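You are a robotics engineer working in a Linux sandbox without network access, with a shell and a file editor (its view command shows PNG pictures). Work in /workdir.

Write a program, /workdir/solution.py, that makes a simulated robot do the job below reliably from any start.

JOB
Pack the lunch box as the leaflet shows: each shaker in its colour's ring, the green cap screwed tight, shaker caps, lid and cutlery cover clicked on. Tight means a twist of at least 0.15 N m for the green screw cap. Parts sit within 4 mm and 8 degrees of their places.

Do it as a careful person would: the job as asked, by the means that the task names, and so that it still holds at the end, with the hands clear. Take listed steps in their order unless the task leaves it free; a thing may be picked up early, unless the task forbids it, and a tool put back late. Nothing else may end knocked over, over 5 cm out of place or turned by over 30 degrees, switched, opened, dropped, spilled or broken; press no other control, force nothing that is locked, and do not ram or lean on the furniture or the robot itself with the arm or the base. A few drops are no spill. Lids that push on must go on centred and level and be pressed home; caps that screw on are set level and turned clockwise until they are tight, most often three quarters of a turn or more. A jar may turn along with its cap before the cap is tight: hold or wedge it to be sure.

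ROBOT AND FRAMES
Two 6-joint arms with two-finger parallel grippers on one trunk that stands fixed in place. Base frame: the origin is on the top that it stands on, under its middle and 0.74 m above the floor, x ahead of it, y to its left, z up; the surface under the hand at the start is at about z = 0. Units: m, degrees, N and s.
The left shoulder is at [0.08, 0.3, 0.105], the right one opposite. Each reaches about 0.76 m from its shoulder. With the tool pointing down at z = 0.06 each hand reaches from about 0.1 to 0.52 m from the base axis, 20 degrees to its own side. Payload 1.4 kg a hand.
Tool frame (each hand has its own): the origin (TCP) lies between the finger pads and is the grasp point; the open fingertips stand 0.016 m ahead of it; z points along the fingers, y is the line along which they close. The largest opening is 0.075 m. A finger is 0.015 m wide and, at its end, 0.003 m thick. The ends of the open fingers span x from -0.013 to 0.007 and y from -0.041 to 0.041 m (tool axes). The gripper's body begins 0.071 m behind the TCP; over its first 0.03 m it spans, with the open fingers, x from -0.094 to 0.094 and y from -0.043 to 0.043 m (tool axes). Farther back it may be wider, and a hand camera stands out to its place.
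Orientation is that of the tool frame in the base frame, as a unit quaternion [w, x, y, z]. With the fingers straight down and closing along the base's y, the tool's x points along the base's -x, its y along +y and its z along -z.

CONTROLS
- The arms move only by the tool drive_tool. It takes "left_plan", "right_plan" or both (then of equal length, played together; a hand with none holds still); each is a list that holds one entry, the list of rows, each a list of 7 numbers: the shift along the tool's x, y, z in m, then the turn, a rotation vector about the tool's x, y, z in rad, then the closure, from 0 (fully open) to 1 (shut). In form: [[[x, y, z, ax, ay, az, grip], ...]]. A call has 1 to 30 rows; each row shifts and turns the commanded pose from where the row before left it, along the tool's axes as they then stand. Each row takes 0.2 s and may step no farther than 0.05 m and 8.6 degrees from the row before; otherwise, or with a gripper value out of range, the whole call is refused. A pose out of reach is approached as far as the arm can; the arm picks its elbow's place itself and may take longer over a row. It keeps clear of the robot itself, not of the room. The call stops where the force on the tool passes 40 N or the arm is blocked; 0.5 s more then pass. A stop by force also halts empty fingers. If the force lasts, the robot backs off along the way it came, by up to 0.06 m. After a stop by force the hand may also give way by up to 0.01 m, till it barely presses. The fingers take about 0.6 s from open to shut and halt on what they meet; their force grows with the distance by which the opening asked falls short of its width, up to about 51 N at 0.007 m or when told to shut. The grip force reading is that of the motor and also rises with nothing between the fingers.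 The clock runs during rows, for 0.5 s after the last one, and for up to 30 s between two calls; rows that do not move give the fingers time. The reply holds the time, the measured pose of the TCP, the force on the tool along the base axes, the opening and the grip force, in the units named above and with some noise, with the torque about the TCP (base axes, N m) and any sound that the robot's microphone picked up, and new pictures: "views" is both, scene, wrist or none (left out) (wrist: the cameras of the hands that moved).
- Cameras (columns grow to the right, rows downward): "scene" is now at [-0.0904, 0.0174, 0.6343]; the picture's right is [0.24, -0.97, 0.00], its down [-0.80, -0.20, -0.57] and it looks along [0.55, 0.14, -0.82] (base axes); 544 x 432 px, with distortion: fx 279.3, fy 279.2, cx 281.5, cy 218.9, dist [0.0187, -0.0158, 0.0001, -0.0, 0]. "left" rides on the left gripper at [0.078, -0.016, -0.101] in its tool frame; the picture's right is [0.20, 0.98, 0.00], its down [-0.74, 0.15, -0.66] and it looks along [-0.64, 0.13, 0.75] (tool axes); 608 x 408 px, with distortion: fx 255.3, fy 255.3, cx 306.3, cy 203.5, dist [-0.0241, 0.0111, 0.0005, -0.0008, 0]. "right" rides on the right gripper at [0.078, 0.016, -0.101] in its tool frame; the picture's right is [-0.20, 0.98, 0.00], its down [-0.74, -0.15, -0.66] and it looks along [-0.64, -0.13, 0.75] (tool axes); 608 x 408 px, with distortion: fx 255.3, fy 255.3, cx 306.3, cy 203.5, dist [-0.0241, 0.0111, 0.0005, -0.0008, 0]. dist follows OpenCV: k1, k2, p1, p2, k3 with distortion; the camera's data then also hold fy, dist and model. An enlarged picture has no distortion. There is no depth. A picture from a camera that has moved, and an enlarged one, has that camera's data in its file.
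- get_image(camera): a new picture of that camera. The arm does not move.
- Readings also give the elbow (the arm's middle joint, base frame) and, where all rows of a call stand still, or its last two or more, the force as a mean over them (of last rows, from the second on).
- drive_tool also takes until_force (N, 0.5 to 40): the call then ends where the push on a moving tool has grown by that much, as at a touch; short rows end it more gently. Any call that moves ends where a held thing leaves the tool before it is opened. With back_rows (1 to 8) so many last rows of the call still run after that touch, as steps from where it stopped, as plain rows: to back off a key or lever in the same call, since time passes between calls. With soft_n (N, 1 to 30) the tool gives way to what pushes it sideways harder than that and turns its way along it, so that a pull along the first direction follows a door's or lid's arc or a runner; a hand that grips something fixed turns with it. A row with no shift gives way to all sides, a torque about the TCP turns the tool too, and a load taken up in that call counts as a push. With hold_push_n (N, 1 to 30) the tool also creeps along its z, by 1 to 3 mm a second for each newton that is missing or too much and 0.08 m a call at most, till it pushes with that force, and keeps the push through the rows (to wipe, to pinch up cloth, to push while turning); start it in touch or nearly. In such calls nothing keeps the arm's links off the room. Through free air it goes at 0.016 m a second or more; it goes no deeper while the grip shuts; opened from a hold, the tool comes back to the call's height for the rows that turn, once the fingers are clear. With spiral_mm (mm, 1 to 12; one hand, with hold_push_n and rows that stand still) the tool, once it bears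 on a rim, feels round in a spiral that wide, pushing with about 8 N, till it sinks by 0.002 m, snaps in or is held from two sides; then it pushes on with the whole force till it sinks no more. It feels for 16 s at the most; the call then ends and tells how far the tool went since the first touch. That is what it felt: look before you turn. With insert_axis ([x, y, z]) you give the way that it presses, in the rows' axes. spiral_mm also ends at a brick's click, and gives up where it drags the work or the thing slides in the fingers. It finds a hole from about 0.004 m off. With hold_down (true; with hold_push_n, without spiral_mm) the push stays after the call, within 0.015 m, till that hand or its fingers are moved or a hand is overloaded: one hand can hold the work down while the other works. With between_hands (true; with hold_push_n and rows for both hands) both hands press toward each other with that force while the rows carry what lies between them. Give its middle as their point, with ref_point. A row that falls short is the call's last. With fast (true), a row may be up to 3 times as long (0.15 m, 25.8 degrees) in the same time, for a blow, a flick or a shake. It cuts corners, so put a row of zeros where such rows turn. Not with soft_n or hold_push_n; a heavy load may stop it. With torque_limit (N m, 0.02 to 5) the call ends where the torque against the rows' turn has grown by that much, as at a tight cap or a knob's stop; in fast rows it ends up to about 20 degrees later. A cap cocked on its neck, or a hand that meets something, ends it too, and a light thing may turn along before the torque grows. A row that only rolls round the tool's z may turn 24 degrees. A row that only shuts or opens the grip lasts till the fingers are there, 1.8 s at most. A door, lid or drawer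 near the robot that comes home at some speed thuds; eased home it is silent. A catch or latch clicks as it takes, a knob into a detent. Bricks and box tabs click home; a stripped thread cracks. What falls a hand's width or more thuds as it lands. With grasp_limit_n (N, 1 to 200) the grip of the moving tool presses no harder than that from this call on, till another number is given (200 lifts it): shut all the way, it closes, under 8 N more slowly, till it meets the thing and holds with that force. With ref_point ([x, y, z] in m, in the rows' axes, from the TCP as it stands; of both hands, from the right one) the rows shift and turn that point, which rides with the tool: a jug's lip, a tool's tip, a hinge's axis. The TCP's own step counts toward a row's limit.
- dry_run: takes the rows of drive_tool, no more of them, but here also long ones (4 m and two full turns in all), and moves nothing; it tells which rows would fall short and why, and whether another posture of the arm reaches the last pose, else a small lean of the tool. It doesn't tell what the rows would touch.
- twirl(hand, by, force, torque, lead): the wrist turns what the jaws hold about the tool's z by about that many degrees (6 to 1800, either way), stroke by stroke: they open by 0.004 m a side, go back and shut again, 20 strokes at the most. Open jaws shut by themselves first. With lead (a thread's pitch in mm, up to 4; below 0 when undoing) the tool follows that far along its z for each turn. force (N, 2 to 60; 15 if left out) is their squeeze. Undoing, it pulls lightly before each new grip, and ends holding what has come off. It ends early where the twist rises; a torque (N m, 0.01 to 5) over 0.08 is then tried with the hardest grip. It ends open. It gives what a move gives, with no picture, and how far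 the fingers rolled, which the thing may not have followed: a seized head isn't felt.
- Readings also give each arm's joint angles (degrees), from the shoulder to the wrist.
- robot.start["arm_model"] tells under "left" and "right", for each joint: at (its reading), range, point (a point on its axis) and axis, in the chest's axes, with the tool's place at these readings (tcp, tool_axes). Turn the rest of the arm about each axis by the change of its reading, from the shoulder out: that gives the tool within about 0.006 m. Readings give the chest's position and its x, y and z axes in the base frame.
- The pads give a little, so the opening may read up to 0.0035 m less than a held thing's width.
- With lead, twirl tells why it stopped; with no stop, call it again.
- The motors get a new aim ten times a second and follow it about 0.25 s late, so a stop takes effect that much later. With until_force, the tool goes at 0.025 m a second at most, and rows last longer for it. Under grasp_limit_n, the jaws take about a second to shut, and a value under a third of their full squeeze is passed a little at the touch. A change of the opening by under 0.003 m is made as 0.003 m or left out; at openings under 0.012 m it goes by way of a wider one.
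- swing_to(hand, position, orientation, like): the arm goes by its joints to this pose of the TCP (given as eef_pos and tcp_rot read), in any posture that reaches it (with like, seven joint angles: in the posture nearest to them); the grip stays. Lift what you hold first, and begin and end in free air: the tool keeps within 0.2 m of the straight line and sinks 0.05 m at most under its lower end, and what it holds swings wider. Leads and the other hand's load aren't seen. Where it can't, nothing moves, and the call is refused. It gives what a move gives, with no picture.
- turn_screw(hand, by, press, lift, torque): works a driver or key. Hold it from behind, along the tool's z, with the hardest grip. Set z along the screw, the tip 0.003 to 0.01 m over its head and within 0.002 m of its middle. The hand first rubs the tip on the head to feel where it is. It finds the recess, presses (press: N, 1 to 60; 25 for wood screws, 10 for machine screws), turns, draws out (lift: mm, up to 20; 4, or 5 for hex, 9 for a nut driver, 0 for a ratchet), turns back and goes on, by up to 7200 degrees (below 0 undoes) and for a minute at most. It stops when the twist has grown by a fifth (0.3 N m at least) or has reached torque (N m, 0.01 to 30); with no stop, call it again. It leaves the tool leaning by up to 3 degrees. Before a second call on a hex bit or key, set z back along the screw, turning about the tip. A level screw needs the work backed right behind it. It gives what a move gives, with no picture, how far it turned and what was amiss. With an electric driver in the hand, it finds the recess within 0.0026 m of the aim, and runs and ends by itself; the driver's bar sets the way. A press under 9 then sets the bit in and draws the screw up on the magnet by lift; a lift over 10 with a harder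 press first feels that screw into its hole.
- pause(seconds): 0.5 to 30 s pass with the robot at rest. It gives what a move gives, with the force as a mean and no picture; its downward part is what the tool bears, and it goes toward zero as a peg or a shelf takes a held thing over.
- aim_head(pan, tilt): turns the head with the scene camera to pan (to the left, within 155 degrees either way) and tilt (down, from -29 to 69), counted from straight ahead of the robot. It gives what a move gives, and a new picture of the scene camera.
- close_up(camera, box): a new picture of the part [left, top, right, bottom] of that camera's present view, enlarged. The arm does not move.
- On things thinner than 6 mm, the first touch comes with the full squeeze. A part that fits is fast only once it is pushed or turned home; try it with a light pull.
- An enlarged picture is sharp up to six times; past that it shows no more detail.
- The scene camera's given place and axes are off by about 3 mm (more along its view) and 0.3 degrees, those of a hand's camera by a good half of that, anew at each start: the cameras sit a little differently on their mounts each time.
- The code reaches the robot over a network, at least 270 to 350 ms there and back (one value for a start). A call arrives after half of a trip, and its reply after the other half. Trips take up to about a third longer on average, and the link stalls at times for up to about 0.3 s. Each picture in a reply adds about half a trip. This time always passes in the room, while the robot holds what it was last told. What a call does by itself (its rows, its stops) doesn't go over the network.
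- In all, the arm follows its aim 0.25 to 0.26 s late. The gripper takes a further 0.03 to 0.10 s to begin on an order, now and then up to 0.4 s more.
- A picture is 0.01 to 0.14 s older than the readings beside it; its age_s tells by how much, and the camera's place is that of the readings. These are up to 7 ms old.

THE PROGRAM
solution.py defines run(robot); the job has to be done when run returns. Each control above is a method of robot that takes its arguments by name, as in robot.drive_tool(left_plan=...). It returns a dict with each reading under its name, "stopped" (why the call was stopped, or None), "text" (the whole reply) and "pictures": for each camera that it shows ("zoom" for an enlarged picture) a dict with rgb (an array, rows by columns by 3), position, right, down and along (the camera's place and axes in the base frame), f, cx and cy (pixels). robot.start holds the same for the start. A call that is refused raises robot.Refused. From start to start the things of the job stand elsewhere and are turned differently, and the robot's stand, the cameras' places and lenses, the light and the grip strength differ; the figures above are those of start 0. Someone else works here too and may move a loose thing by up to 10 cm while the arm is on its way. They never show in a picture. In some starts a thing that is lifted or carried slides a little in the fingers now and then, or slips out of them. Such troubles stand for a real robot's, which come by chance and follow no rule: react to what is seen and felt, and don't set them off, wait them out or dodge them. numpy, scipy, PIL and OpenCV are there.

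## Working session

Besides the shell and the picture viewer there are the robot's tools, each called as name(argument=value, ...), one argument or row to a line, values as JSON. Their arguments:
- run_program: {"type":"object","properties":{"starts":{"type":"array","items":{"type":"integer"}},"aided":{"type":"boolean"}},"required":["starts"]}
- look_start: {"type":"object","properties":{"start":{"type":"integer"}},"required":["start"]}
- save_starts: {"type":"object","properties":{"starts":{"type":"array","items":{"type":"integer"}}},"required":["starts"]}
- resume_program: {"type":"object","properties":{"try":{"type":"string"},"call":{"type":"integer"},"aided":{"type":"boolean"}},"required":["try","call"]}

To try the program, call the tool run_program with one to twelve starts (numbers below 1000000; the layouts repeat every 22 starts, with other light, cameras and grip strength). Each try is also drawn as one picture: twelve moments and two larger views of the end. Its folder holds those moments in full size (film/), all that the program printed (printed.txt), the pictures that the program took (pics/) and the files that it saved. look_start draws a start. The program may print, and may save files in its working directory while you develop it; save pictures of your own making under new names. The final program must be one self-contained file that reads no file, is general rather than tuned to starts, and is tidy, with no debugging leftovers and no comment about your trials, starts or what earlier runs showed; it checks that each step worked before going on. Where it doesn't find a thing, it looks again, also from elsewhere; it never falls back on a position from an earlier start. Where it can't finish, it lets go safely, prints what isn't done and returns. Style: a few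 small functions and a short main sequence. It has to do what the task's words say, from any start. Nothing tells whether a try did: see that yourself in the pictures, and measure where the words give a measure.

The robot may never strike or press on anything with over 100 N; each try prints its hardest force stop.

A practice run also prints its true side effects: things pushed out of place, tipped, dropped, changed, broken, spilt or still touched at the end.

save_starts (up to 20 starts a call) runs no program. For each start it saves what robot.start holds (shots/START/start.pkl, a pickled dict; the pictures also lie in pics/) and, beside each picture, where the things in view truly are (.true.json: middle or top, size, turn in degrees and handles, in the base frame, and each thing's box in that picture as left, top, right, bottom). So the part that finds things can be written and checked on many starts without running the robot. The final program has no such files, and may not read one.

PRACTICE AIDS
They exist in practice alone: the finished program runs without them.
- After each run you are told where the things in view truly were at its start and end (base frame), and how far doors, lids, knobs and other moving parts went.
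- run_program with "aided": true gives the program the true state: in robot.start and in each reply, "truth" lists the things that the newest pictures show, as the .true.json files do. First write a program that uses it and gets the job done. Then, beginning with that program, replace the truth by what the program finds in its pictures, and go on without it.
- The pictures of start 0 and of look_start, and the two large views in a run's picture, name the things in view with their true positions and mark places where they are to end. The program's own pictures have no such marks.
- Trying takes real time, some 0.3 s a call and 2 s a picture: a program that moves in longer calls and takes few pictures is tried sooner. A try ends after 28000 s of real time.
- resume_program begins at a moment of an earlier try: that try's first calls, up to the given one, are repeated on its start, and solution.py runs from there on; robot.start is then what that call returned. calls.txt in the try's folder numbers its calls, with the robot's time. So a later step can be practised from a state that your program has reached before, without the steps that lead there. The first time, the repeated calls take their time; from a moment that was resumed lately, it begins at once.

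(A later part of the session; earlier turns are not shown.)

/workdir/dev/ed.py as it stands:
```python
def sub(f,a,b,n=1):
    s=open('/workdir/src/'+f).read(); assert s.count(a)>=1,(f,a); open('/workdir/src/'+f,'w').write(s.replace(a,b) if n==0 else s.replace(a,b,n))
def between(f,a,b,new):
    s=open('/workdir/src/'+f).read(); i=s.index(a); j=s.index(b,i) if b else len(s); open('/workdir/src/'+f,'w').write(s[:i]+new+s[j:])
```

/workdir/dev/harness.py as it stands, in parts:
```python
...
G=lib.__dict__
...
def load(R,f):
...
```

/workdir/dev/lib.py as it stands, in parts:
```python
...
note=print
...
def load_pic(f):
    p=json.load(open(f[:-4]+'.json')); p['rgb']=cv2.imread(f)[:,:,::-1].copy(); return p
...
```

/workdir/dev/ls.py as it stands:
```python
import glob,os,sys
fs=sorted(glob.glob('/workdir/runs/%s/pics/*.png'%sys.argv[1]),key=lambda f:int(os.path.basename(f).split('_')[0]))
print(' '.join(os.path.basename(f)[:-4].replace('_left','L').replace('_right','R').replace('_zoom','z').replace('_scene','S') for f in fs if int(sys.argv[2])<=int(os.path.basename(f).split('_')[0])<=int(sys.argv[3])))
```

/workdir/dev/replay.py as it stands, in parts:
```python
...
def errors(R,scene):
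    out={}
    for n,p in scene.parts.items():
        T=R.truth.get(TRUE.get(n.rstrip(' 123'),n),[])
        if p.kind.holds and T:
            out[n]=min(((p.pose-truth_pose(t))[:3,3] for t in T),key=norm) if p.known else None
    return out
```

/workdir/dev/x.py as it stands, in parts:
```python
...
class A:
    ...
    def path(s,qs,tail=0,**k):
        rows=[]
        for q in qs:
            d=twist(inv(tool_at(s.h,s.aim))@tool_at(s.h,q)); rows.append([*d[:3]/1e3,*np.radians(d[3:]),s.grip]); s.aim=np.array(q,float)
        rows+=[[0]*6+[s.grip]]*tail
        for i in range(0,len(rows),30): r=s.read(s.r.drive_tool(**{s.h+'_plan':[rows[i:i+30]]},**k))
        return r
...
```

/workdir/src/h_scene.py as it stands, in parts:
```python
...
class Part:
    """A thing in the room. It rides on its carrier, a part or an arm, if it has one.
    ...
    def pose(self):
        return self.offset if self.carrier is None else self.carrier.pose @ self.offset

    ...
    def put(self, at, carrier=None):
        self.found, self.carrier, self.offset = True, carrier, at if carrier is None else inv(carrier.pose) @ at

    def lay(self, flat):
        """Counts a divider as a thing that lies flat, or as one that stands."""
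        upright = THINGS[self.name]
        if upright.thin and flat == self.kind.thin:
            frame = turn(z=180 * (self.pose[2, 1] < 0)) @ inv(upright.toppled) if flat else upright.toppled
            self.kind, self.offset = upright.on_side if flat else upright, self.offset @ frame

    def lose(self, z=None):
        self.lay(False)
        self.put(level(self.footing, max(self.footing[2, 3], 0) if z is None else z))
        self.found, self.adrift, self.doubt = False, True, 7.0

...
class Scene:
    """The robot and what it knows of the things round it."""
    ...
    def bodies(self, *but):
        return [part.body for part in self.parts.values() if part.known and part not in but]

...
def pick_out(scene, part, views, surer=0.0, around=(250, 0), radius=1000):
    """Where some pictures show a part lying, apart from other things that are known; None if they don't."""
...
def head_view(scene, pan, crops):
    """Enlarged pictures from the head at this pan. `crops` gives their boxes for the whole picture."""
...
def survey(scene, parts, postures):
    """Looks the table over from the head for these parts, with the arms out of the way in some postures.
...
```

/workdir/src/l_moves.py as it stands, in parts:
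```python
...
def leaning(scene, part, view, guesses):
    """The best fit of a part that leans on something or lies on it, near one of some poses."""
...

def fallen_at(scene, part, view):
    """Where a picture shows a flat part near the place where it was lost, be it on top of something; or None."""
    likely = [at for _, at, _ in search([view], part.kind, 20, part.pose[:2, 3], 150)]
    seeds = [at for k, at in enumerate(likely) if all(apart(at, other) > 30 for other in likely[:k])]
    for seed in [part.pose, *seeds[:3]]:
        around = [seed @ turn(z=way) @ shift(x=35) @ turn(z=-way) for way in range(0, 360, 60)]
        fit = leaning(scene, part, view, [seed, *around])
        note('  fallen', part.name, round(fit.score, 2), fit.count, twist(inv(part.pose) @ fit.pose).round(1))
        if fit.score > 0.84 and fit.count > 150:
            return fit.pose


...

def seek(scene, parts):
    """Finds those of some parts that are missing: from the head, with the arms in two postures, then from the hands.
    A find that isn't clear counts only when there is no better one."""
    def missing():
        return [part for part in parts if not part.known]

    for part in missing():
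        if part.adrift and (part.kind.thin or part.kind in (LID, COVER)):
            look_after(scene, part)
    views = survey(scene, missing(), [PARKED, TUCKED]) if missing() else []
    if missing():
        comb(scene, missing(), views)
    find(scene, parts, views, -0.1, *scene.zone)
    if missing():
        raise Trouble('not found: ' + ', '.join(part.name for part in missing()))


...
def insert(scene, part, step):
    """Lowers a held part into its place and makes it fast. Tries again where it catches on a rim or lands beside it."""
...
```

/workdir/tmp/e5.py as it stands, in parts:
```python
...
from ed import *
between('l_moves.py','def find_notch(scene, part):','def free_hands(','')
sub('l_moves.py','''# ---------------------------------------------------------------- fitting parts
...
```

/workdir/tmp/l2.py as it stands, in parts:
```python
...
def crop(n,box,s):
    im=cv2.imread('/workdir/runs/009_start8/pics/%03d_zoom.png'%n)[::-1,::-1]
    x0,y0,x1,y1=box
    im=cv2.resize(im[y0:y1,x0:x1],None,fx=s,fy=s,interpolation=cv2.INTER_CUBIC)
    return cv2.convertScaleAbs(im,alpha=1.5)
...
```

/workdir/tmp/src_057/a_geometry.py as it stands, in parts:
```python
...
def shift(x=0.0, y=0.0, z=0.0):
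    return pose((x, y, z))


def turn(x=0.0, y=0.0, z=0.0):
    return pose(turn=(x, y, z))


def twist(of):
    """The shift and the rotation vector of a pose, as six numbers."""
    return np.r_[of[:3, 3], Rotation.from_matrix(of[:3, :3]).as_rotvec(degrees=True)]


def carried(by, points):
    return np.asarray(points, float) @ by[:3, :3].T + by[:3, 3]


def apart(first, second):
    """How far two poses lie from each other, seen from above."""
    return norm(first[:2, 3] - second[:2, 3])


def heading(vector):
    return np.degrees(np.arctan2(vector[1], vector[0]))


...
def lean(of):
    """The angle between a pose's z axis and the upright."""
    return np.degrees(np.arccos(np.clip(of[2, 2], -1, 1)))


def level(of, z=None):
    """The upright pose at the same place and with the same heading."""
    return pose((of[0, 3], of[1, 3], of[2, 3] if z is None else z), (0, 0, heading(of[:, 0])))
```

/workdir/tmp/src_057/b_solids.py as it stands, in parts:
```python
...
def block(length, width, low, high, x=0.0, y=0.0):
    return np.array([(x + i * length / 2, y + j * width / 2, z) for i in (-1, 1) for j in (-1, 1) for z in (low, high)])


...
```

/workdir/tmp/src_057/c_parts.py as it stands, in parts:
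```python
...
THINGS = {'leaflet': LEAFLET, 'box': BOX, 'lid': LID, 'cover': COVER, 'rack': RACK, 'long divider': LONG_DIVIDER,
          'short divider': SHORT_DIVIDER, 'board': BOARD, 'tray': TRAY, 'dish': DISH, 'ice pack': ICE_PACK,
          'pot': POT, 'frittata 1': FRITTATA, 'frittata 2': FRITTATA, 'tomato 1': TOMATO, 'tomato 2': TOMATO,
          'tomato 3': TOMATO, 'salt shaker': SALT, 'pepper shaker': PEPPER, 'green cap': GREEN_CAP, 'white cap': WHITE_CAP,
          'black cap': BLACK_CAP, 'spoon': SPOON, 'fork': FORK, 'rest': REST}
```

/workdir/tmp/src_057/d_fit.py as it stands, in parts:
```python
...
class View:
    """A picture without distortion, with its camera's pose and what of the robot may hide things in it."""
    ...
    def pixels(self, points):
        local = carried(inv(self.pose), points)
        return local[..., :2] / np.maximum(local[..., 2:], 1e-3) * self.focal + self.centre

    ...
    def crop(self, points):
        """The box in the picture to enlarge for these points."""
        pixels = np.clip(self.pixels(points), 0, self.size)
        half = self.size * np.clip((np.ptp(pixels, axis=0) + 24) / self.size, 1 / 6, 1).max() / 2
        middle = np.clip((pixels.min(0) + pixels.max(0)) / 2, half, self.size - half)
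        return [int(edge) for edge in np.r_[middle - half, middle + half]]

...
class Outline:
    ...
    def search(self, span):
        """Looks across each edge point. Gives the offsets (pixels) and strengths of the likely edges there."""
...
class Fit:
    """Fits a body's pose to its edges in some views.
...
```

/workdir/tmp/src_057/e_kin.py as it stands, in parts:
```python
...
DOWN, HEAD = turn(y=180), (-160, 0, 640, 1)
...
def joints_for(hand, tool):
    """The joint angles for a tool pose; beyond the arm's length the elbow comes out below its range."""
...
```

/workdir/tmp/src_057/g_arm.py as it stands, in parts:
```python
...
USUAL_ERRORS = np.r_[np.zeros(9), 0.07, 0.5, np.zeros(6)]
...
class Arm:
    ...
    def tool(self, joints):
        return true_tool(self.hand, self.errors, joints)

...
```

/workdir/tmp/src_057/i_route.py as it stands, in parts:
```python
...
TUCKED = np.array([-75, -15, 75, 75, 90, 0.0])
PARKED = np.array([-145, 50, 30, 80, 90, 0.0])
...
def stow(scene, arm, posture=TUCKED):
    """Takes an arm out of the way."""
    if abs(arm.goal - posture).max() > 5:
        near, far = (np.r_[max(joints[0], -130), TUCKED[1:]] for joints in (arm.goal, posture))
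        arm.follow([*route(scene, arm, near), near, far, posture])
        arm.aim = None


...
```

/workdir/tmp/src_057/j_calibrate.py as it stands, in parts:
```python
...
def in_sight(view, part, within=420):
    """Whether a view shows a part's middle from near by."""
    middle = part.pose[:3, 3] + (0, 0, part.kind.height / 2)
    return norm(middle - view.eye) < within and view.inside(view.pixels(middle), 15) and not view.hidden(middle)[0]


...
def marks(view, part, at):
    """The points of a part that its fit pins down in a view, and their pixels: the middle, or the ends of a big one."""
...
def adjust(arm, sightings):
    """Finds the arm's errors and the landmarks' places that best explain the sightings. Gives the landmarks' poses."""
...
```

```bash
cd /workdir; cp tmp/solution_057.py solution.py; for s in 349 352 18 1 5 9; do echo == $s; grep -E "INJECT|LIES|fallen|Trouble|grasp |draw|---|propped|packed|Not done|caught|flat|TRUE|notch|lost|Interrupt|taken|Error" runs/059_start$s/log.txt | cut -c1-150 | head -30; done
```

```text
== 349
--- long divider # 87
  grasp long divider [-1.1  0.2  0.3  0.  -0.1 -0.1] opening 2.3 3 53.0
  caught [-16.8  -2.8  25.9   0.7   4.6  -1.5] [0, 0]
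  caught [ 0.4 -1.9 39.9  0.4 -1.5 -0.5] [0, 1]
  TRUE [   1.    -0.1    4.  -180. ] tilt 0 top 40
The lunch box is packed.
== 352
--- long divider # 85
  grasp long divider [ 0.5 -0.2 -0.8 -0.3  0.  -0.2] opening 2.2 3 51.2
  caught [ 1.8  0.9 12.1  0.2 -0.8  0.2] [0, 0]
  caught [ 2.8  1.5 11.1  0.4 -1.4  0.1] [0, 1]
  caught [ 2.1  0.9 10.6  0.3 -1.   0.2] [0, 2]
  caught [ 3.3  1.5 10.8  0.3 -1.4  0.2] [0, 3]
Trouble: the long divider does not go into its place
--- long divider # 225
  caught [ 3.1  1.7 10.5  0.4 -1.   0.1] [0, 4]
  caught [ 2.1  0.2 10.6  0.2 -1.   0. ] [0, 5]
  caught [ 4.2  2.4 10.7  0.5 -1.6  0.2] [0, 6]
  caught [ 3.3  1.8 11.3  0.3 -1.1 -0.1] [0, 7]
    if s.n>s.cap: raise KeyboardInterrupt('cap')
KeyboardInterrupt: cap
== 18
--- long divider # 85
  grasp long divider [ 2.1 -0.6  2.2 -0.1  0.3 -0.3] opening 2.2 3 49.1
INJECT long divider 0.81 [299. 199.  96.   1.  -0. -92.]
  LIES [(array([312., 168.,  43.]), -91.0, 11, [0.004, 0.082])]
Trouble: opened on purpose
--- long divider # 105
  fallen long divider 0.81 238 [-22.5  21.2   9.1 -13.1 -16.3  -5.5]
  fallen long divider 0.81 99 [  -1.8   44.9  -18.1   -0.3  -12.9 -170.9]
  fallen long divider 0.81 171 [  6.5  42.5 -13.2 -10.7  -4.6   5.4]
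  fallen long divider 0.77 284 [  24.6   10.7   33.4   -4.   -23.9 -165.3]
Trouble: no hand can get at the long divider
--- long divider # 236
  fallen long divider 0.96 225 [-40.7  14.2  -2.4  33.3  -0.4  -0.8]
draw 20.19495948107001 [ 7. 30. 85. 39. 88. 83.] [553. 201.  64.] [-28.  35.]
  propped long divider 0.19 0.87 167 [-22.2  25.2  -0.5 -12.9   1.2  -0.1]
draw 10.307561867647408 [ 7. 36. 68. 50. 91. -1.] [552. 256.  79.] [-78.  78.]
  propped long divider 0.72 0.89 281 [ -7.    0.3 -11.5  23.7  -0.9   0.2]
  propped long divider 0.16 0.41 181 [  3.8  72.9  65.3  -8.   27.  -23.7]
  lost long divider 0.16 351
Trouble: the long divider is not where it was
--- long divider # 270
  fallen long divider 0.43 288 [-34.3  -4.6 -18.1 -44.4   1.4  -1.3]
  fallen long divider 0.99 99 [  76.6   75.2  -41.6   -3.8   12.7 -177.6]
  fallen long divider 1.0 37 [  74.3   77.   -44.3   -1.6    3.5 -179.6]
  fallen long divider 0.87 161 [-34.5 117.9  53.  -42.7  11.3 110.3]
draw -0.42140921868726333 [  1.  27.  58.  70.  94. -86.] [540. 352. 207.] [-107.   26.]
  propped long divider 0.23 0.81 207 [-17.7   8.7   3.2 -19.8  22.8 -13.7]
draw -1.630555629261591 [ -2.  42.  45.  68.  93. -87.] [597. 383. 160.] [-94.  57.]
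  propped long divider 0.16 0.74 314 [ -8.6 -16.3  12.  -32.4  24.1   4.3]
  lost long divider 0.16 271
== 1
--- long divider # 83
  grasp long divider [-0.8 -0.4  0.4  0.2 -0.2 -0.1] opening 2.2 3 50.3
INJECT long divider 0.68 [359. 275. 104.  -1.   8. -46.]
  LIES [(array([358., 274.,  38.]), 147.0, 79, [0.004, 0.071])]
Trouble: opened on purpose
--- long divider # 104
  fallen long divider 0.9 325 [ -1.4   3.5  19.6  12.5 -11.9  15.4]
flat left 0 10.0 [360. 277.  38.   7. -16. -31.]
  propped long divider 0.84 0.88 426 [ 1.2  1.3 -2.  -2.7 -2.  -0.5]
  propped long divider 0.84 0.88 419 [-0.3  0.  -0.  -2.6  0.   0. ]
  grasp long divider [ 0.6 -0.3 -0.1 -0.1  0.  -0.1] opening 35.3 35 21.3
  notch [0.35, 0.31, 0.48, 0.86, 0.85, 0.85]
  taken [-1.  -1.3  2.5  0.1 -0.3 -0. ] 2.2 51.8 35.3
  TRUE [ -1.    0.1   4.  180. ] tilt 0 top 40
The lunch box is packed.
== 5
  grasp box [ 1.3  0.3  0.6 -0.1  0.1 -0. ] opening 2.9 3 48.5
--- long divider # 106
  grasp long divider [ 0.5 -0.   1.3 -0.1  0.2 -0.2] opening 2.2 3 53.7
INJECT long divider 0.68 [301. 155. 103.   4.   8.   8.]
  LIES [(array([299., 193.,  30.]), 3.0, 95, [0.004, 0.055])]
Trouble: opened on purpose
--- long divider # 125
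  fallen long divider 0.98 244 [  0.5  49.1 -11.2   1.4   4.   -2.1]
flat left 0 18.1 [294. 202.   7.   1.   4.   6.]
  grasp long divider [ 0.1 -0.5  0.4  0.3  0.1  0.1] opening 35.4 35 20.8
  notch [0.64, 0.62, 0.65, 0.91, 0.9, 0.91]
  taken [-0.5 -0.8  0.5  0.3 -0.1  0.1] 2.2 56.2 35.4
  TRUE [0. 0. 4. 0.] tilt 0 top 40
The lunch box is packed.
== 9
--- long divider # 87
  grasp long divider [-0.  -1.3  0.4 -0.2  0.3 -0.2] opening 2.1 3 59.0
INJECT long divider 0.82 [306. 272.  62.   1.  -0. -90.]
  LIES [(array([322., 258.,  42.]), -90.0, 11, [0.004, 0.079])]
Trouble: opened on purpose
--- long divider # 107
  fallen long divider 0.89 263 [  8.2  29.5  11.3  -9.2 -15.7  -4.7]
flat left 0 10.3 [333. 264.  29. -20.  -5. -94.]
  propped long divider 0.51 0.67 518 [ 13.7 -20.2  52.8   0.5 -20.1   5.7]
  propped long divider 0.49 0.82 426 [ 8.  -9.2 22.4 63.4  4.3 -3.8]
  propped long divider 0.17 0.86 323 [ -7.1 -12.7  -5.5  35.9  -1.4   7. ]
Trouble: the left hand cannot get there with the long divider
--- long divider # 128
draw -0.7373500163137949 [ 21. -23. 135.  45.  96. -78.] [317. 271.  94.] [-109.   12.]
  propped long divider 0.84 0.85 360 [ 7.3  1.1 -1.5  0.4  0.5 -0.3]
  propped long divider 0.53 0.56 405 [-5.3 -8.7 -3.5 -9.6 -2.5 -6.8]
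draw 3.4803067170691655 [ 16. -44. 138.  63.  81.  69.] [198. 195. 116.] [-17.  73.]
  propped long divider 0.68 0.83 185 [10.7 18.1 10.1  3.3 -1.9  6. ]
draw 2.94735161056252 [ 16. -43. 131.  71.  80.  68.] [188. 194. 147.] [-14.  74.]
  propped long divider 0.17 0.85 202 [ 8.  57.9  4.1 43.  -5.5  5.7]
flat right 45 9.5 [210. 287. 117.  28.  49.  59.]
  propped long divider 0.13 0.69 412 [-22.9   1.   -5.1  17.7   9.3 -15.6]
  lost long divider 0.13 375
Trouble: the long divider is not where it was
--- long divider # 149
  fallen long divider 0.88 210 [ -14.8  -36.2 -135.    -0.5    0.7   15.4]
flat right 24 5.1 [234. 271.  12.  -1.   0.  90.]
  propped long divider 0.5 0.57 389 [-9.5 -2.5 12.4 53.9  5.6 -3.6]
  lost long divider 0.5 394
Trouble: the long divider is not where it was
```

```bash
cd /workdir; grep -v "^ *File\|^ *\^\|^ *~" runs/059_start352/log.txt | cut -c1-140 | sed -n 1,75p
```

```text
left fingers 0.51 [-1.   0.3  0.3]
left 83 0 [-18.67   1.64  10.84  -0.52   1.23   0.03  -4.03  -1.17  -1.77   0.01   0.04  -0.17   1.96   0.99  -0.17  -0.48  -0.03]
left 83 0 [-18.36   1.73   8.82  -0.44   1.08  -0.44  -3.68  -0.98  -1.63   0.02   0.12   0.19   1.32   0.76  -0.14  -0.57  -0.02]
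right fingers 0.56 [2.  1.  0.1]
right 66 0 [-1.23 -6.09  0.22 -0.51  0.    0.14 -0.95 -0.72  5.38  0.04  0.12  0.27  0.75 -0.44  0.12  0.11  0.02]
right 66 0 [-1.19 -6.17  0.22 -0.5   0.05  0.1  -0.91 -0.72  5.39  0.04  0.13  0.31  0.69 -0.37  0.1   0.09  0.02]
== checkpoint calibrated call 85 t 234.8 cpu 21
--- long divider # 85
plan long divider 2.9 ('left', 12.0) None 2.5 0.3
  blur long divider 1.42
  side view 0.81 [ 0.  0. 15.  0.  0. 40.]
  locate long divider 0.96 309 [-2.2  2.7 -0.3  0.1 -0.   0. ]
    settle 0 1.2 [ 0.1 -0.3 -0.7]
  grasp long divider [ 0.5 -0.2 -0.8 -0.3  0.  -0.2] opening 2.2 3 51.2
  along long divider 0.99 252 -0.47 -1.11 [-0.5 -0.7 -0.   0.1  0.   0.2] [np.float64(0.99)]
  blur box 0.65
  wide box 0.63 0.72 [-3.1 -2.1  2.1 -0.1 -0.2  0.1]
  search box 0.63 508 [ 6.5 -2.8  0.   0.   0.  -0.3]
  locate box 0.65 500 [ 5.9 -2.9  0.9 -0.   0.2 -0.6]
  along long divider 0.99 251 -0.16 -0.15 [-0.2 -0.2  0.  -0.1 -0.  -0. ] [np.float64(0.99)]
    at [ 0.5 -0.3  0.1 -0.   0.2 -0. ]
    at [-0.6  0.9  0.8 -0.1  0.3 -0. ]
    at [-7.3  0.7 -3.7 -0.5 -1.6  0.1]
    at [-4.5  0.8 -4.7 -0.2 -1.5 -0. ]
    settle 4 8.2 [ -3.1   0.9 -11.2]
  caught [ 1.8  0.9 12.1  0.2 -0.8  0.2] [0, 0]
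  regrip [200. -60.   0.   0.  -0. -60.]
    settle 20 6.4 [ -2.7  -2.1 -24.1]
    settle 16 5.7 [ -3.4  -0.7 -17.6]
  table 5.4
    settle 0 1.4 [-0.6 -1.2  0. ]
  along long divider 0.98 223 1.81 -0.4 [ 1.8 -0.3 -0.  -0.3  0.   0.2] [np.float64(0.98)]
  blur box 0.66
  locate box 0.76 522 [-1.9  0.7  0.4 -0.  -0.   0.2]
  along long divider 0.99 247 -0.1 -0.13 [-0.1 -0.1 -0.   0.   0.   0. ] [np.float64(0.99)]
    at [ 0.3 -0.1  0.2  0.1  0.1  0.1]
    at [0.2 0.6 0.9 0.  0.1 0.1]
    at [-6.3  0.5 -3.2 -0.8 -1.9  0.3]
    at [-5.1  1.1 -3.6 -0.3 -1.9 -0.1]
    settle 4 8.5 [-3.6  1.6 -9.3]
  caught [ 2.8  1.5 11.1  0.4 -1.4  0.1] [0, 1]
  regrip [180. -20.   0.   0.  -0. -60.]
    settle 20 6.1 [ -1.5  -2.4 -21.8]
    settle 16 8.1 [ -3.2   0.8 -17.6]
  table 5.3
    settle 0 0.7 [-1.  -0.2  0.5]
  along long divider 0.99 258 -0.21 0.19 [-0.2 -0.2  0.  -0.2 -0.  -0.1] [np.float64(0.99)]
  blur box 0.66
  locate box 0.74 527 [ 1.4 -0.   0.4 -0.  -0.1  0.1]
  along long divider 0.99 257 -0.07 -0.22 [-0.1  0.1 -0.  -0.   0.   0.2] [np.float64(0.99)]
    at [ 0.1 -0.4  0.6 -0.   0.1 -0.1]
    at [ 1.3  0.6 -0.2 -0.   0.2  0.1]
    at [-6.   0.1 -2.5 -0.7 -1.9  0.2]
    at [-4.4  0.3 -3.5 -0.5 -1.8 -0. ]
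    settle 4 8.2 [-3.2  0.7 -9.3]
  caught [ 2.1  0.9 10.6  0.3 -1.   0.2] [0, 2]
  regrip [200. -60.   0.   0.  -0. -60.]
    settle 20 4.8 [ -1.5  -0.9 -22.1]
    settle 12 8.4 [ -1.8  -0.4 -17.5]
  table 5.0
    settle 0 0.9 [ 0.   0.5 -0.6]
  along long divider 0.98 256 -0.84 -0.03 [-0.8 -0.3  0.  -0.1 -0.  -0.1] [np.float64(0.98)]
  blur box 0.65
  locate box 0.74 532 [-0.8  0.   0.1 -0.  -0.1  0. ]
  along long divider 0.99 255 -0.09 -0.19 [-0.1  0.1 -0.  -0.1  0.   0.2] [np.float64(0.99)]
    at [-0.1  0.3 -0.3 -0.3  0.   0.3]
    at [-1.3  0.6  0.5 -0.2  0.  -0.2]
    at [-7.   0.6 -2.9 -0.5 -1.8  0.1]
    at [-4.9  0.9 -3.6 -0.6 -1.9 -0.1]
    settle 4 8.4 [-3.9  1.4 -8.9]
  caught [ 3.3  1.5 10.8  0.3 -1.4  0.2] [0, 3]
  regrip [200. -60.   0.   0.  -0. -60.]
    settle 16 10.0 [ -1.2  -0.8 -22.1]
    settle 12 7.7 [ -2.3   0.1 -17.2]
  table 4.8
```

```bash
cd /workdir; cat src/j_calibrate.py; sed -n 1,58p src/g_arm.py; grep -n "def joint_errors" -A12 src/e_kin.py; grep -n "^class Fit" -A75 src/d_fit.py
```

```text
# ---------------------------------------------------------------- calibrating the arms

def in_sight(view, part, within=420):
    """Whether a view shows a part's middle from near by."""
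    middle = part.pose[:3, 3] + (0, 0, part.kind.height / 2)
    return norm(middle - view.eye) < within and view.inside(view.pixels(middle), 15) and not view.hidden(middle)[0]


def perches(scene, arm, places):
    """Postures that are well clear of everything, each with the tool's pose and which of some places it has in sight."""
    points, margins = hand_points(arm.hand, WIDEST)
    found = []
    for joints in np.random.default_rng(0).uniform((-110, -10, 25, 35, 65, -100), (110, 70, 135, 85, 115, 100), (3500, 6)):
        tool = arm.tool(joints)
        local = carried(inv(tool @ arm.mount), places)
        seen = (abs(local[:, :2]) < local[:, 2:] * (1.0, 0.65)).all(1) & (norm(local, axis=1) < 380)
        over_table = 95 < tool[2, 3] < 170 and lean(tool @ DOWN) < 40 and scene.beyond(tool[:3, 3]) < 30
        if over_table and seen.sum() > 1 and crowding(joints, WIDEST) > 25:
            found.append((joints, tool, seen))
    gaps = room(scene, [tool for _, tool, _ in found], points, margins + 20)
    return [perch for perch, gap in zip(found, gaps) if gap > 19]


def viewpoints(scene, arm, landmarks, count):
    """Some tool poses, as unlike as can be, that have many landmarks in sight."""
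    def novelty(joints):
        return min(norm((joints - other) / (2, 1, 1.5, 1.5, 1, 3)) for _, other, _ in chosen)

    worth = np.array([3 if part.kind.radius > 60 else 1 for part in landmarks])
    found = [(seen @ worth, joints, tool) for joints, tool, seen in perches(scene, arm, [part.pose[:3, 3] for part in landmarks])]
    chosen = [max(found, key=lambda item: item[0])]
    while len(chosen) < count:
        chosen.append(max(found, key=lambda item: min(item[0], 5) * novelty(item[1])))
    return [tool for _, _, tool in sorted(chosen, key=lambda item: item[1][0])]


def marks(view, part, at):
    """The points of a part that its fit pins down in a view, and their pixels: the middle, or the ends of a big one."""
    points = part.kind.solids[0].middle[None]
    if part.kind.radius > 60:
        points = Outline(view, part.kind.solids, at, most=100).points
        points = points[np.unique((points[:, :2] @ [[1, 1, -1, -1], [1, -1, 1, -1]]).argmax(0))] if len(points) else points
    return [(view, part, point, pixel) for point, pixel in zip(points, view.pixels(carried(at, points)))]


def damped(miss, tolerance):
    """A miss that counts for less and less beyond a tolerance."""
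    return np.sign(miss) * tolerance * np.sqrt(np.log1p((miss / tolerance) ** 2))


def adjust(arm, sightings):
    """Finds the arm's errors and the landmarks' places that best explain the sightings. Gives the landmarks' poses."""
    views, parts = (list(dict.fromkeys(item[k] for item in sightings)) for k in (0, 1))
    of_view, of_part = ([among.index(item[k]) for item in sightings] for k, among in enumerate((views, parts)))
    points = np.array([part.pose[:3, :3] @ point for _, part, point, _ in sightings])
    places = np.array([part.pose[:3, 3] for part in parts])
    slopes = np.array([(pixel - view.centre) / view.focal for view, _, _, pixel in sightings])
    spread = np.r_[ERROR_SPREAD, np.ravel([(part.doubt, part.doubt, 3 if part.kind.soft else 0.2, 2) for part in parts])]
    sideways = np.r_[np.zeros(len(ERROR_SPREAD)), (1, 1, 0, 1) * len(parts)] > 0

    @lru_cache
    def cameras(errors):
        return inv([arm.camera(view.joints, np.array(errors)) for view in views])[of_view]

    def misses(scaled, tolerance):
        errors, moves = np.split(scaled * spread, [len(ERROR_SPREAD)])
        moves = moves.reshape(-1, 4)
        turned = Rotation.from_euler('z', moves[of_part, 3], degrees=True).apply(points)
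        placed = np.c_[turned + (places + moves[:, :3])[of_part], np.ones(len(points))]
        local = np.einsum('nij,nj->ni', cameras(tuple(USUAL_ERRORS + errors)), placed)
        seen = damped((local[:, :2] / local[:, 2:3] - slopes).ravel() / 0.0025, tolerance)
        return np.r_[seen, np.where(sideways, damped(scaled, tolerance), scaled)]

    scaled = np.zeros(len(spread))
    for tolerance in (12, 2):
        scaled = least_squares(misses, scaled, args=(tolerance,), max_nfev=20).x
    errors, moves = np.split(scaled * spread, [len(ERROR_SPREAD)])
    arm.errors = USUAL_ERRORS + errors
    for view in views:
        arm.place(view)
    return {part: shift(*move[:3]) @ part.pose @ turn(z=move[3]) for part, move in zip(parts, moves.reshape(-1, 4))}


def find_fingers(arm, views):
    """Finds where the camera sits on the hand, from the open fingertips in its pictures."""
    views = [copy(view) for view in views]
    for view in views:
        view.pose, view.screens = arm.stated_mount, []
    fit = Fit(views, FINGERTIPS, np.eye(4), (2, 2, 2.5, 0, 0, 0), 5, most=300)
    note(arm.hand, 'fingers', round(fit.score, 2), twist(fit.pose)[:3].round(1))
    arm.mount = inv(fit.pose) @ arm.stated_mount


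def calibrate(scene, arm):
    """Looks at the things from many sides, and finds the errors of the arm that make all the pictures agree."""
    landmarks = [part for part in scene.parts.values() if part.known and part.kind.holds and 'divider' not in part.name]
    views = []
    for tool in viewpoints(scene, arm, landmarks, 12):
        with suppress(Trouble):
            travel(scene, arm, tool)
            views.append(arm.look())
    find_fingers(arm, views[::2])
    pairs = [(view, part) for view in map(arm.place, views) for part in landmarks if in_sight(view, part)]
    found = [(view, part, pick_out(scene, part, [view], 0, part.pose[:2, 3], 45)) for view, part in pairs]
    poses = adjust(arm, [mark for view, part, at in found if at is not None for mark in marks(view, part, at)])
    for span in (6, 2.5):
        sightings = []
        for view, part in pairs:
            loose = (span, span, span, 1, 1, 1) if part.kind.radius > 60 else (span, span, 1, 0, 0, 2)
            fit = Fit([view], part.kind.solids, poses.get(part, part.pose), loose, span, scene.bodies(part), most=250)
            if fit.score > 0.55:
                sightings += marks(view, part, fit.pose)
        poses = adjust(arm, sightings)
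        note(arm.hand, len(sightings), 0, arm.errors.round(2))
    for part, at in poses.items():
        part.put(at)
        if len({view for view, seen, _, _ in sightings if seen is part}) > 2:
            part.doubt = 1.5
    orient(scene, views)
# ---------------------------------------------------------------- arms

LAG = np.array([0.45, 0.55, 0.7, 0.8, 0.8, 0.68])
STIFFNESS = np.radians([80, 80, 80, 10, 10, 10])
ROW_UNITS = np.repeat([0.001, np.pi / 180], 3)
WIDEST, SINK = 75.0, (0, 0, -10)
# An arm's errors: shift of its foot, offsets of its joints, give of its big and small joints, pose of its tool.
USUAL_ERRORS = np.r_[np.zeros(9), 0.07, 0.5, np.zeros(6)]
ERROR_SPREAD = np.r_[8, 8, 8, 1, 1, 1, 2.5, 2.5, 2.5, 0.04, 0.2, 1.2, 1.2, 1.2, 0.2, 0.2, 0.2]


class Trouble(Exception):
    """A step did not work."""


def joint_errors(errors, joints):
    return errors[3:9] + np.repeat(errors[9:11], 3) * burden(joints)


def true_tool(hand, errors, joints):
    return pose(errors[:3]) @ tool_at(hand, joints + joint_errors(errors, joints)) @ pose(errors[11:14], errors[14:])


class Arm:
    """One arm. `joints` are as read, `goal` is where they were last sent, and `pose` is where the tool truly is."""

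    def __init__(self, robot, hand):
        self.robot, self.hand = robot, hand
        self.errors, self.lag = USUAL_ERRORS.copy(), {way: LAG.copy() for way in (-1, 1)}
        self.aim, self.sent, self.sense, self.sag = None, None, np.zeros(6), np.zeros(6)
        self.closure, self.squeeze, self.push, self.snapped, self.refused = 0.0, 200, 0, False, []
        self.read(robot.start)
        self.goal = self.joints
        self.frame = View(robot.start['pictures'][hand])
        self.mount = self.stated_mount = inv(tool_at(hand, self.joints)) @ self.frame.pose

    def read(self, reply):
        rotation = Rotation.from_quat(np.roll(reply[self.hand + '_tcp_rot'], -1)).as_rotvec(degrees=True)
        self.joints = joints_for(self.hand, pose(1000 * np.array(reply[self.hand + '_eef_pos']), rotation))
        self.opening, self.torque = 1000 * reply[self.hand + '_opening'], reply[self.hand + '_moment'][2]
        self.clench = reply[self.hand + '_grasp_force']
        self.load = reply.get(self.hand + '_mean force', reply[self.hand + '_contact_force'])[2]
        self.snapped |= 'snap' in reply.get('text', '')

    @property
    def pose(self):
        return self.tool(self.joints)

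    @property
    def gape(self):
        """How wide the fingers are open, or are about to be."""
        return max(self.opening, (1 - self.closure) * WIDEST)

    def tool(self, joints):
        return true_tool(self.hand, self.errors, joints)

    def camera(self, joints, errors):
        return true_tool(self.hand, errors, joints) @ self.mount
153:class Fit:
154-    """Fits a body's pose to its edges in some views.
155-
156-    `loose` says how far the body may have shifted and turned from the guess, about the pose `pivot` if one is
157-    given, and `span` how far to look for edges. `score` is the share of colour edges that the pictures bear out,
158-    `doubt` what is left uncertain."""
159-
160-    def __init__(self, views, solids, guess, loose, span, others=(), pivot=None, most=500):
161-        self.guess, self.pose = guess, guess
162-        self.score, self.count, self.doubt = 0.0, 0, np.maximum(loose, 1e-3)
163-        lever = np.eye(4) if pivot is None else inv(pivot) @ guess
164-        seen = np.array([twist(lever @ pose(d[:3], d[3:]) @ inv(lever)) for d in 0.01 * np.eye(6)]) / 0.01 / self.doubt
165-        self.prior = seen @ seen.T
166-        for wide in (span, span / 2.5, span / 8):
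167-            self.outlines = [Outline(view, solids, self.pose, others, most) for view in views]
168-            self.outlines = [outline for outline in self.outlines if len(outline.points) > 5]
169-            if not self.outlines:
170-                return
171-            scales = [self._scale(outline) for outline in self.outlines]
172-            found = [outline.search(max(wide * s, 4)) for outline, s in zip(self.outlines, scales)]
173-            for window in wide * np.array([0.6, 0.4, 0.28, 0.2]):
174-                self._step(found, scales, window, wide == span)
175-        self._rate(found, scales)
176-
177-    def _scale(self, outline):
178-        """Pixels to the millimetre."""
179-        return outline.view.focal[0] / np.median(norm(carried(self.pose, outline.points) - outline.view.eye, axis=1))
180-
181-    def _step(self, found, scales, within, coarse):
182-        weight = self.prior
183-        pull = -weight @ twist(inv(self.guess) @ self.pose)
184-        for outline, (offset, strength), scale in zip(self.outlines, found, scales):
185-            now, slope = outline.misses(self.pose)
186-            miss, window = offset - now[:, None], max(within * scale, 0.9)
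187-            belief = strength * np.exp(-0.5 * (miss / window) ** 2)
188-            belief *= np.where(outline.coloured, 1, 0.3 if coarse else 1)[:, None] / (belief.sum(1, keepdims=True) + 0.15)
189-            trust = min(30 / len(now), 1) / max(min(window, 2.5), 0.25 * scale) ** 2
190-            weight = weight + trust * slope.T @ (slope * belief.sum(1, keepdims=True))
191-            pull = pull + trust * slope.T @ (belief * miss).sum(1)
192-        step = np.linalg.solve(weight, pull)
193-        self.pose, self.doubt = self.pose @ pose(step[:3], step[3:]), np.sqrt(np.diag(inv(weight)))
194-
195-    def _rate(self, found, scales):
196-        borne, coloured = [], []
197-        for outline, (offset, strength), scale in zip(self.outlines, found, scales):
198-            close = abs(offset - outline.misses(self.pose)[0][:, None]) < max(1.3, 0.7 * scale)
199-            borne.append(np.minimum((strength * close).max(1) / 0.4, 1))
200-            coloured.append(outline.coloured)
201-        borne, coloured = np.concatenate(borne), np.concatenate(coloured)
202-        self.count = len(borne)
203-        self.score = np.average(borne, weights=np.where(coloured, 1, 0.15))
```

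```bash
cd /workdir; python3 dev/ls.py 059_start352 0 112; cat > tmp/cal.py <<'E'
import sys,os; sys.path.insert(0,'/workdir/dev'); os.chdir('/workdir/tmp/w')
from harness import *
import builtins; print=builtins.print; G['note']=lambda *a:None
def setup(run,hand):
    d='/workdir/runs/'+run
    scene=load(None,d+'/ck_calibrated.pkl'); arm=[a for a in scene.arms if a.hand==hand][0]; print(run,hand,'was',arm.errors[:9].round(1))
    fs=sorted(glob.glob(d+'/pics/*.png'),key=lambda f:int(os.path.basename(f).split('_')[0]))
    zs=[View(load_pic(f)) for f in fs if f.endswith('zoom.png')][:12]
    s2=Scene.__new__(Scene); s2.robot=None; s2.arms=[]; s2.parts={n:Part(n,k) for n,k in THINGS.items()}; s2.done=set()
    it=iter([zs[k:k+2] for k in range(0,12,2)]); G['head_view']=lambda *a:next(it)
    survey(s2,s2.parts.values(),[PARKED]); s2['box'].period=180
    views=[]
    for f in [f for f in fs if f.endswith(hand+'.png')][1:13]:
        v=View(load_pic(f)); v.joints=joints_for(hand,v.pose@inv(arm.stated_mount)); v.opening=75; views.append(v)
    arm.errors=USUAL_ERRORS.copy()
    return s2,arm,views
if __name__=='__main__':
  scene,arm,views=setup(sys.argv[1],'left')
  landmarks = [part for part in scene.parts.values() if part.known and part.kind.holds and 'divider' not in part.name]
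  pairs = [(view, part) for view in map(arm.place, views) for part in landmarks if in_sight(view, part)]
  found = [(view, part, pick_out(scene, part, [view], 0, part.pose[:2, 3], 45)) for view, part in pairs]
  t=time.time();poses = adjust(arm, [mark for view, part, at in found if at is not None for mark in marks(view, part, at)])
  print(len(pairs),sum(at is not None for _,_,at in found),arm.errors[:9].round(1),round(time.time()-t,1))
  for span in (6,6,6,6,6,2.5):
    sightings=[]; sc=[]; t=time.time()
    for view, part in pairs:
        loose = (span, span, span, 1, 1, 1) if part.kind.radius > 60 else (span, span, 1, 0, 0, 2)
        fit = Fit([view], part.kind.solids, poses.get(part, part.pose), loose, span, scene.bodies(part), most=250); sc.append(fit.score)
        if fit.score > 0.55: sightings += marks(view, part, fit.pose)
    poses = adjust(arm, sightings)
    r=np.array([norm(v.pixels(carried(poses[p],pt))-px) for v,p,pt,px in sightings])
    print(span,len(sightings),round(np.mean(sc),2),arm.errors[:9].round(1),'px',np.percentile(r,[50,75,90]).round(1),'z',np.mean([arm.tool(v.joints)[2,3] for v in views]).round(1),round(time.time()-t,1))
E
(python3 tmp/cal.py 059_start352 > tmp/c1.txt 2>&1 & python3 tmp/cal.py 058_start352 > tmp/c2.txt 2>&1; wait); cat tmp/c1.txt tmp/c2.txt
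```

```text
000S 000L 000R 009S 010z 011z 012S 013z 014z 015S 016z 017z 018S 019z 020z 021S 022z 023z 024S 025z 026z 037L 040L 043L 047L 050L 053L 055L 058L 061L 065L 068L 072L 080R 082R 085R 088R 090R 093R 095R 098R 101R 104R 106R 108R
059_start352 left was [-18.4   1.7   8.8  -0.4   1.1  -0.4  -3.7  -1.   -1.6]
42 33 [-12.7  -3.   11.2  -0.7   2.   -0.2  -2.8  -1.3  -1.6] 0.8
6 83 0.82 [-18.7   1.6  10.8  -0.5   1.2   0.   -4.   -1.2  -1.8] px [0.9 2.6 4.7] z 127.6 1.1
6 88 0.89 [-18.3   1.7  -4.2  -0.3  -0.   -1.8  -2.4  -0.8  -1.4] px [0.8 1.4 3.7] z 128.2 1.2
6 92 0.9 [-18.5   1.6  -4.3  -0.3  -0.1  -1.8  -2.5  -0.8  -1.3] px [0.7 1.2 4. ] z 128.1 1.1
6 92 0.9 [-18.5   1.7  -4.2  -0.3  -0.1  -1.7  -2.6  -0.8  -1.4] px [0.7 1.2 4. ] z 128.2 1.0
6 92 0.9 [-18.4   1.6  -4.4  -0.3  -0.2  -1.8  -2.5  -0.8  -1.3] px [0.7 1.2 4.1] z 128.1 1.0
2.5 91 0.89 [-18.4   1.5  -4.8  -0.3  -0.3  -1.8  -2.5  -0.8  -1.4] px [0.6 1.1 3.5] z 128.2 1.2
058_start352 left was [-18.2   1.4  -2.3  -0.2  -0.2  -1.5  -2.5  -0.7  -1.2]
42 31 [-13.9  -2.4  13.7  -0.5   2.8  -0.5  -2.9  -0.7  -1.5] 0.8
6 75 0.77 [-18.4   2.1   7.3  -0.3   1.4  -0.6  -3.3  -0.8  -1.3] px [0.8 1.7 4.3] z 127.4 1.2
6 93 0.91 [-18.2   1.8  -4.3  -0.3  -0.2  -1.7  -2.5  -0.7  -1.3] px [0.8 1.6 3.7] z 128.3 1.1
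6 93 0.91 [-18.3   1.7  -5.   -0.3  -0.2  -1.8  -2.4  -0.7  -1.4] px [0.7 1.5 4. ] z 128.3 1.2
6 93 0.92 [-18.1   1.6  -5.9  -0.3  -0.3  -1.9  -2.3  -0.7  -1.4] px [0.7 1.5 4.2] z 128.1 1.1
6 93 0.91 [-18.1   1.6  -6.1  -0.3  -0.4  -1.8  -2.3  -0.7  -1.4] px [0.7 1.5 4.2] z 128.1 1.1
2.5 91 0.89 [-18.1   1.6  -6.   -0.2  -0.4  -1.9  -2.3  -0.7  -1.3] px [0.7 1.5 3.2] z 128.3 1.2
```

```bash
cd /workdir; sed -i 's/for span in (6,6,6,6,6,2.5):/for span in (6,6,6,2.5):/' tmp/cal.py; (for s in 349 18 1; do python3 tmp/cal.py 059_start$s; done > tmp/c1.txt 2>&1 & for s in 5 9; do python3 tmp/cal.py 059_start$s; done > tmp/c2.txt 2>&1; wait); cat tmp/c1.txt tmp/c2.txt; python3 dev/ls.py 059_start18 120 150; python3 dev/ls.py 059_start9 120 165;python3 dev/ls.py 059_start1 120 150;python3 dev/ls.py 059_start5 140 175
```

```text
059_start349 left was [-3.7  4.4 -0.8 -0.2  0.2 -0.  -2.2 -1.2  2.7]
49 40 [-0.4  0.4 -4.3 -0.3 -0.4 -0.  -1.6 -1.4  2.3] 0.8
6 99 0.85 [-3.6  4.2 -1.2 -0.2  0.2 -0.1 -2.2 -1.2  2.7] px [0.9 1.4 2.7] z 125.7 1.3
6 101 0.9 [-3.8  4.6 -0.4 -0.2  0.2  0.  -2.3 -1.2  2.8] px [0.9 1.5 2.6] z 126.1 1.2
6 97 0.88 [-3.9  4.6 -0.5 -0.2  0.2 -0.1 -2.2 -1.2  2.8] px [0.9 1.4 2.4] z 126.1 1.3
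2.5 97 0.87 [-3.7  4.5 -0.7 -0.2  0.2  0.  -2.3 -1.2  2.8] px [0.7 1.1 2.3] z 126.1 1.3
059_start18 left was [ 7.2  7.1 -2.  -0.5 -0.3 -0.3  1.  -0.4  2.4]
50 45 [ 8.5  4.6 -3.9 -0.6 -0.9 -1.   1.7 -0.5  1.9] 0.6
6 97 0.9 [ 7.   7.1 -1.  -0.5 -0.1 -0.4  1.  -0.4  2.3] px [0.7 1.5 3.7] z 121.9 1.2
6 95 0.87 [ 7.1  7.5 -2.3 -0.4 -0.2 -0.4  1.1 -0.4  2.4] px [0.8 1.3 3. ] z 122.4 1.3
6 95 0.87 [ 7.1  7.6 -2.4 -0.4 -0.2 -0.4  1.1 -0.4  2.4] px [0.8 1.4 3. ] z 122.4 1.3
2.5 94 0.84 [ 7.2  7.4 -2.1 -0.4 -0.3 -0.3  1.  -0.4  2.4] px [0.6 1.2 2.8] z 122.3 1.3
059_start1 left was [11.4 -0.3 -5.  -0.3 -0.7 -0.7  2.1  0.2 -4.3]
46 40 [ 9.9  0.6 -2.4 -0.4 -2.   0.8  0.4  0.1 -4.2] 0.8
6 94 0.92 [11.1 -0.1 -2.8 -0.3 -0.7 -0.3  1.6  0.2 -4.2] px [0.6 1.  1.9] z 123.6 1.2
6 93 0.93 [11.4 -0.3 -5.5 -0.3 -0.4 -0.9  2.3  0.3 -4.2] px [0.5 0.9 1.4] z 123.3 1.0
6 93 0.93 [11.4 -0.3 -5.2 -0.3 -0.5 -0.8  2.2  0.3 -4.2] px [0.5 0.8 1.4] z 123.4 1.0
2.5 93 0.92 [11.4 -0.3 -4.9 -0.3 -0.6 -0.7  2.1  0.3 -4.2] px [0.5 0.8 1.3] z 123.4 1.0
059_start5 left was [ 2.3  3.2 -4.2 -0.9 -0.4 -0.6  1.1 -2.1 -3.2]
62 58 [ 2.8  2.3 -4.2 -0.8  0.2 -1.1  1.4 -1.9 -3. ] 0.8
6 122 0.89 [ 2.3  3.1 -4.7 -0.9 -0.5 -0.5  1.1 -2.1 -3.3] px [0.9 1.4 2. ] z 121.4 1.4
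6 122 0.89 [ 2.2  3.3 -5.3 -0.9 -0.4 -0.7  1.3 -2.1 -3.2] px [0.8 1.5 2.6] z 121.8 1.4
6 122 0.89 [ 2.2  3.2 -4.1 -0.9 -0.4 -0.6  1.1 -2.1 -3.2] px [0.9 1.5 2.5] z 122.0 1.4
2.5 122 0.89 [ 2.2  3.2 -3.7 -0.9 -0.3 -0.7  1.1 -2.1 -3.2] px [0.7 1.3 1.8] z 121.7 1.4
059_start9 left was [-1.7  3.3 -2.  -0.3 -0.4 -0.1 -1.3 -0.1  0.6]
42 35 [-0.3  2.7  0.7 -0.3  0.1 -1.2 -0.4 -0.1  0.8] 0.7
6 90 0.89 [-1.6  3.3 -1.8 -0.4 -0.3 -0.2 -1.2 -0.1  0.6] px [0.8 1.3 2. ] z 136.2 1.1
6 90 0.9 [-2.   3.5 -0.7 -0.3 -0.2 -0.1 -1.4 -0.1  0.6] px [0.8 1.4 1.9] z 136.5 1.0
6 90 0.9 [-2.1  3.6 -0.6 -0.3 -0.1 -0.1 -1.4 -0.1  0.6] px [0.8 1.4 2. ] z 136.6 1.1
2.5 90 0.9 [-1.8  3.3 -0.7 -0.4 -0.3  0.  -1.4 -0.1  0.6] px [0.7 1.1 1.7] z 136.3 1.1
129z 133S 142S 143z 149S 150z
129z 133S 142S 143z 151L 154L 157L 161L
125z 131S 140S 141z 149L
148z 154S 163S 164z 172L 174L
```

```bash
cd /workdir; python3 - <<'E'
import sys; sys.path.insert(0,'dev')
from ed import sub,between
sub('j_calibrate.py','for span in (6, 2.5):','for span in (6, 6, 6, 2.5):')
between('l_moves.py','def fallen_at(','def seek(','''def fallen_fit(scene, part, view):
    """The best fit of a flat part near the place where it was lost, be it on top of something."""
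    likely = [at for _, at, _ in search([view], part.kind, 20, part.pose[:2, 3], 150)]
    seeds, fits = [at for k, at in enumerate(likely) if all(apart(at, other) > 30 for other in likely[:k])], []
    for seed in [part.pose, *seeds[:3]]:
        if all(clarity(fit) < 0.9 for fit in fits):
            around = [seed @ turn(z=way) @ shift(x=35) @ turn(z=-way) for way in range(0, 360, 60)]
            fits.append(leaning(scene, part, view, [seed, *around]))
            note('  fallen', part.name, part.kind.thin, round(fits[-1].score, 2), fits[-1].count, twist(fits[-1].pose).round(1))
    return max(fits, key=clarity)


def clarity(fit):
    """The score of a fit, if it rests on enough of a big part's outline."""
    return fit.score * (fit.count > 150)


def look_after(scene, part):
    """Looks from the head where a flat part may have fallen, with the arms in one posture and then in another.
    A divider may be on its edge or on its side."""
    shapes = [copy(part) for _ in range(1 + part.kind.thin)]
    shapes[-1].lay(True)
    shapes[-1].put(level(part.pose))
    area = carried(part.pose, block(2 * part.kind.radius + 130, 2 * part.kind.radius + 130, 0, 60))
    for posture in (PARKED, TUCKED):
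        for arm in scene.arms:
            stow(scene, arm, posture)
        view, = head_view(scene, heading(part.pose[:, 3] - HEAD), lambda whole: [whole.crop(area)])
        fit, kind = max(((fallen_fit(scene, shape, view), shape.kind) for shape in shapes), key=lambda pair: clarity(pair[0]))
        if clarity(fit) > 0.84:
            return part.put(fit.pose if kind is part.kind else fit.pose @ part.kind.toppled)


''')
E
cat > tmp/t348.py <<'E'
import sys,os; sys.path.insert(0,'/workdir/dev'); os.chdir('/workdir/tmp/w')
from harness import *
import builtins; print=builtins.print; G["note"]=print
C={'18':(143,(299,199,-92),'312 168 43 -91 t11'),'9':(143,(306,272,-90),'322 258 42 -90 t11'),'1':(141,(359,275,-46),'358 274 38 147 t79'),'5':(164,(301,155,8),'299 193 30 3 t95')}
for s in sys.argv[1:]:
    n,(x,y,a),tr=C[s]; d='/workdir/runs/059_start'+s; scene=load(None,d+'/ck_calibrated.pkl'); scene.arms=[]
    if s=='5': scene['box'].put(pose((254,173,0),(0,0,-134)))
    p=scene['long divider']; p.put(pose((x,y,0),(0,0,a))); p.lose(0); v=View(load_pic(d+'/pics/%03d_zoom.png'%n)); G['head_view']=lambda *a:[v]
    t=time.time(); print('==',s,tr); look_after(scene,p); print('  ->',p.known,carried(p.pose,(0,0,18)).round(),heading(p.pose[:,0]).round(),lean(p.pose).round(),round(time.time()-t))
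E
(python3 tmp/t348.py 18 1 > tmp/c1.txt 2>&1 & python3 tmp/t348.py 9 5 > tmp/c2.txt 2>&1; wait); cat tmp/c1.txt tmp/c2.txt
```

```text
== 18 312 168 43 -91 t11
  fallen long divider True 0.94 284 [313.7 169.1  27.5  -9.1  -8.9 -90.7]
  fallen long divider False 0.82 240 [317.7 223.6  28.2 -24.2  -2.7 -96.4]
  fallen long divider False 0.81 99 [342.  200.1  -0.1   7.1   6.7  97. ]
  -> True [314. 173.  45.] -91.0 11.0 25
== 1 358 274 38 147 t79
  fallen long divider True 0.91 278 [360.2 268.8  20.6 -35.2  -9.1 -41.6]
  fallen long divider False 0.9 326 [359.2 276.8  38.1   6.7 -15.7 -30.8]
  fallen long divider False 0.97 304 [360.3 277.5  36.5 -22.1  -9.2 147. ]
  -> True [360. 277.  38.] 147.0 79.0 25
== 9 322 258 42 -90 t11
  fallen long divider True 0.96 297 [314.  252.5  40.  -10.2  -9.4 -90.6]
  fallen long divider False 0.89 262 [334.  263.4  28.3 -19.8  -5.2 -94.5]
  fallen long divider False 0.83 243 [342.9 274.4  14.8   5.    9.1  96.8]
  -> True [314. 256.  58.] -91.0 12.0 26
== 5 299 193 30 3 t95
  fallen long divider True 0.89 330 [297.4 178.9  39.1 -53.5  -3.    5.1]
  fallen long divider True 0.91 317 [289.1 212.4  37.7  81.3  -5.    9.4]
  fallen long divider False 0.98 217 [294.4 202.7   4.5  -0.9   4.1   6.4]
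  -> True [295. 203.   6.] 6.0 89.0 27
```

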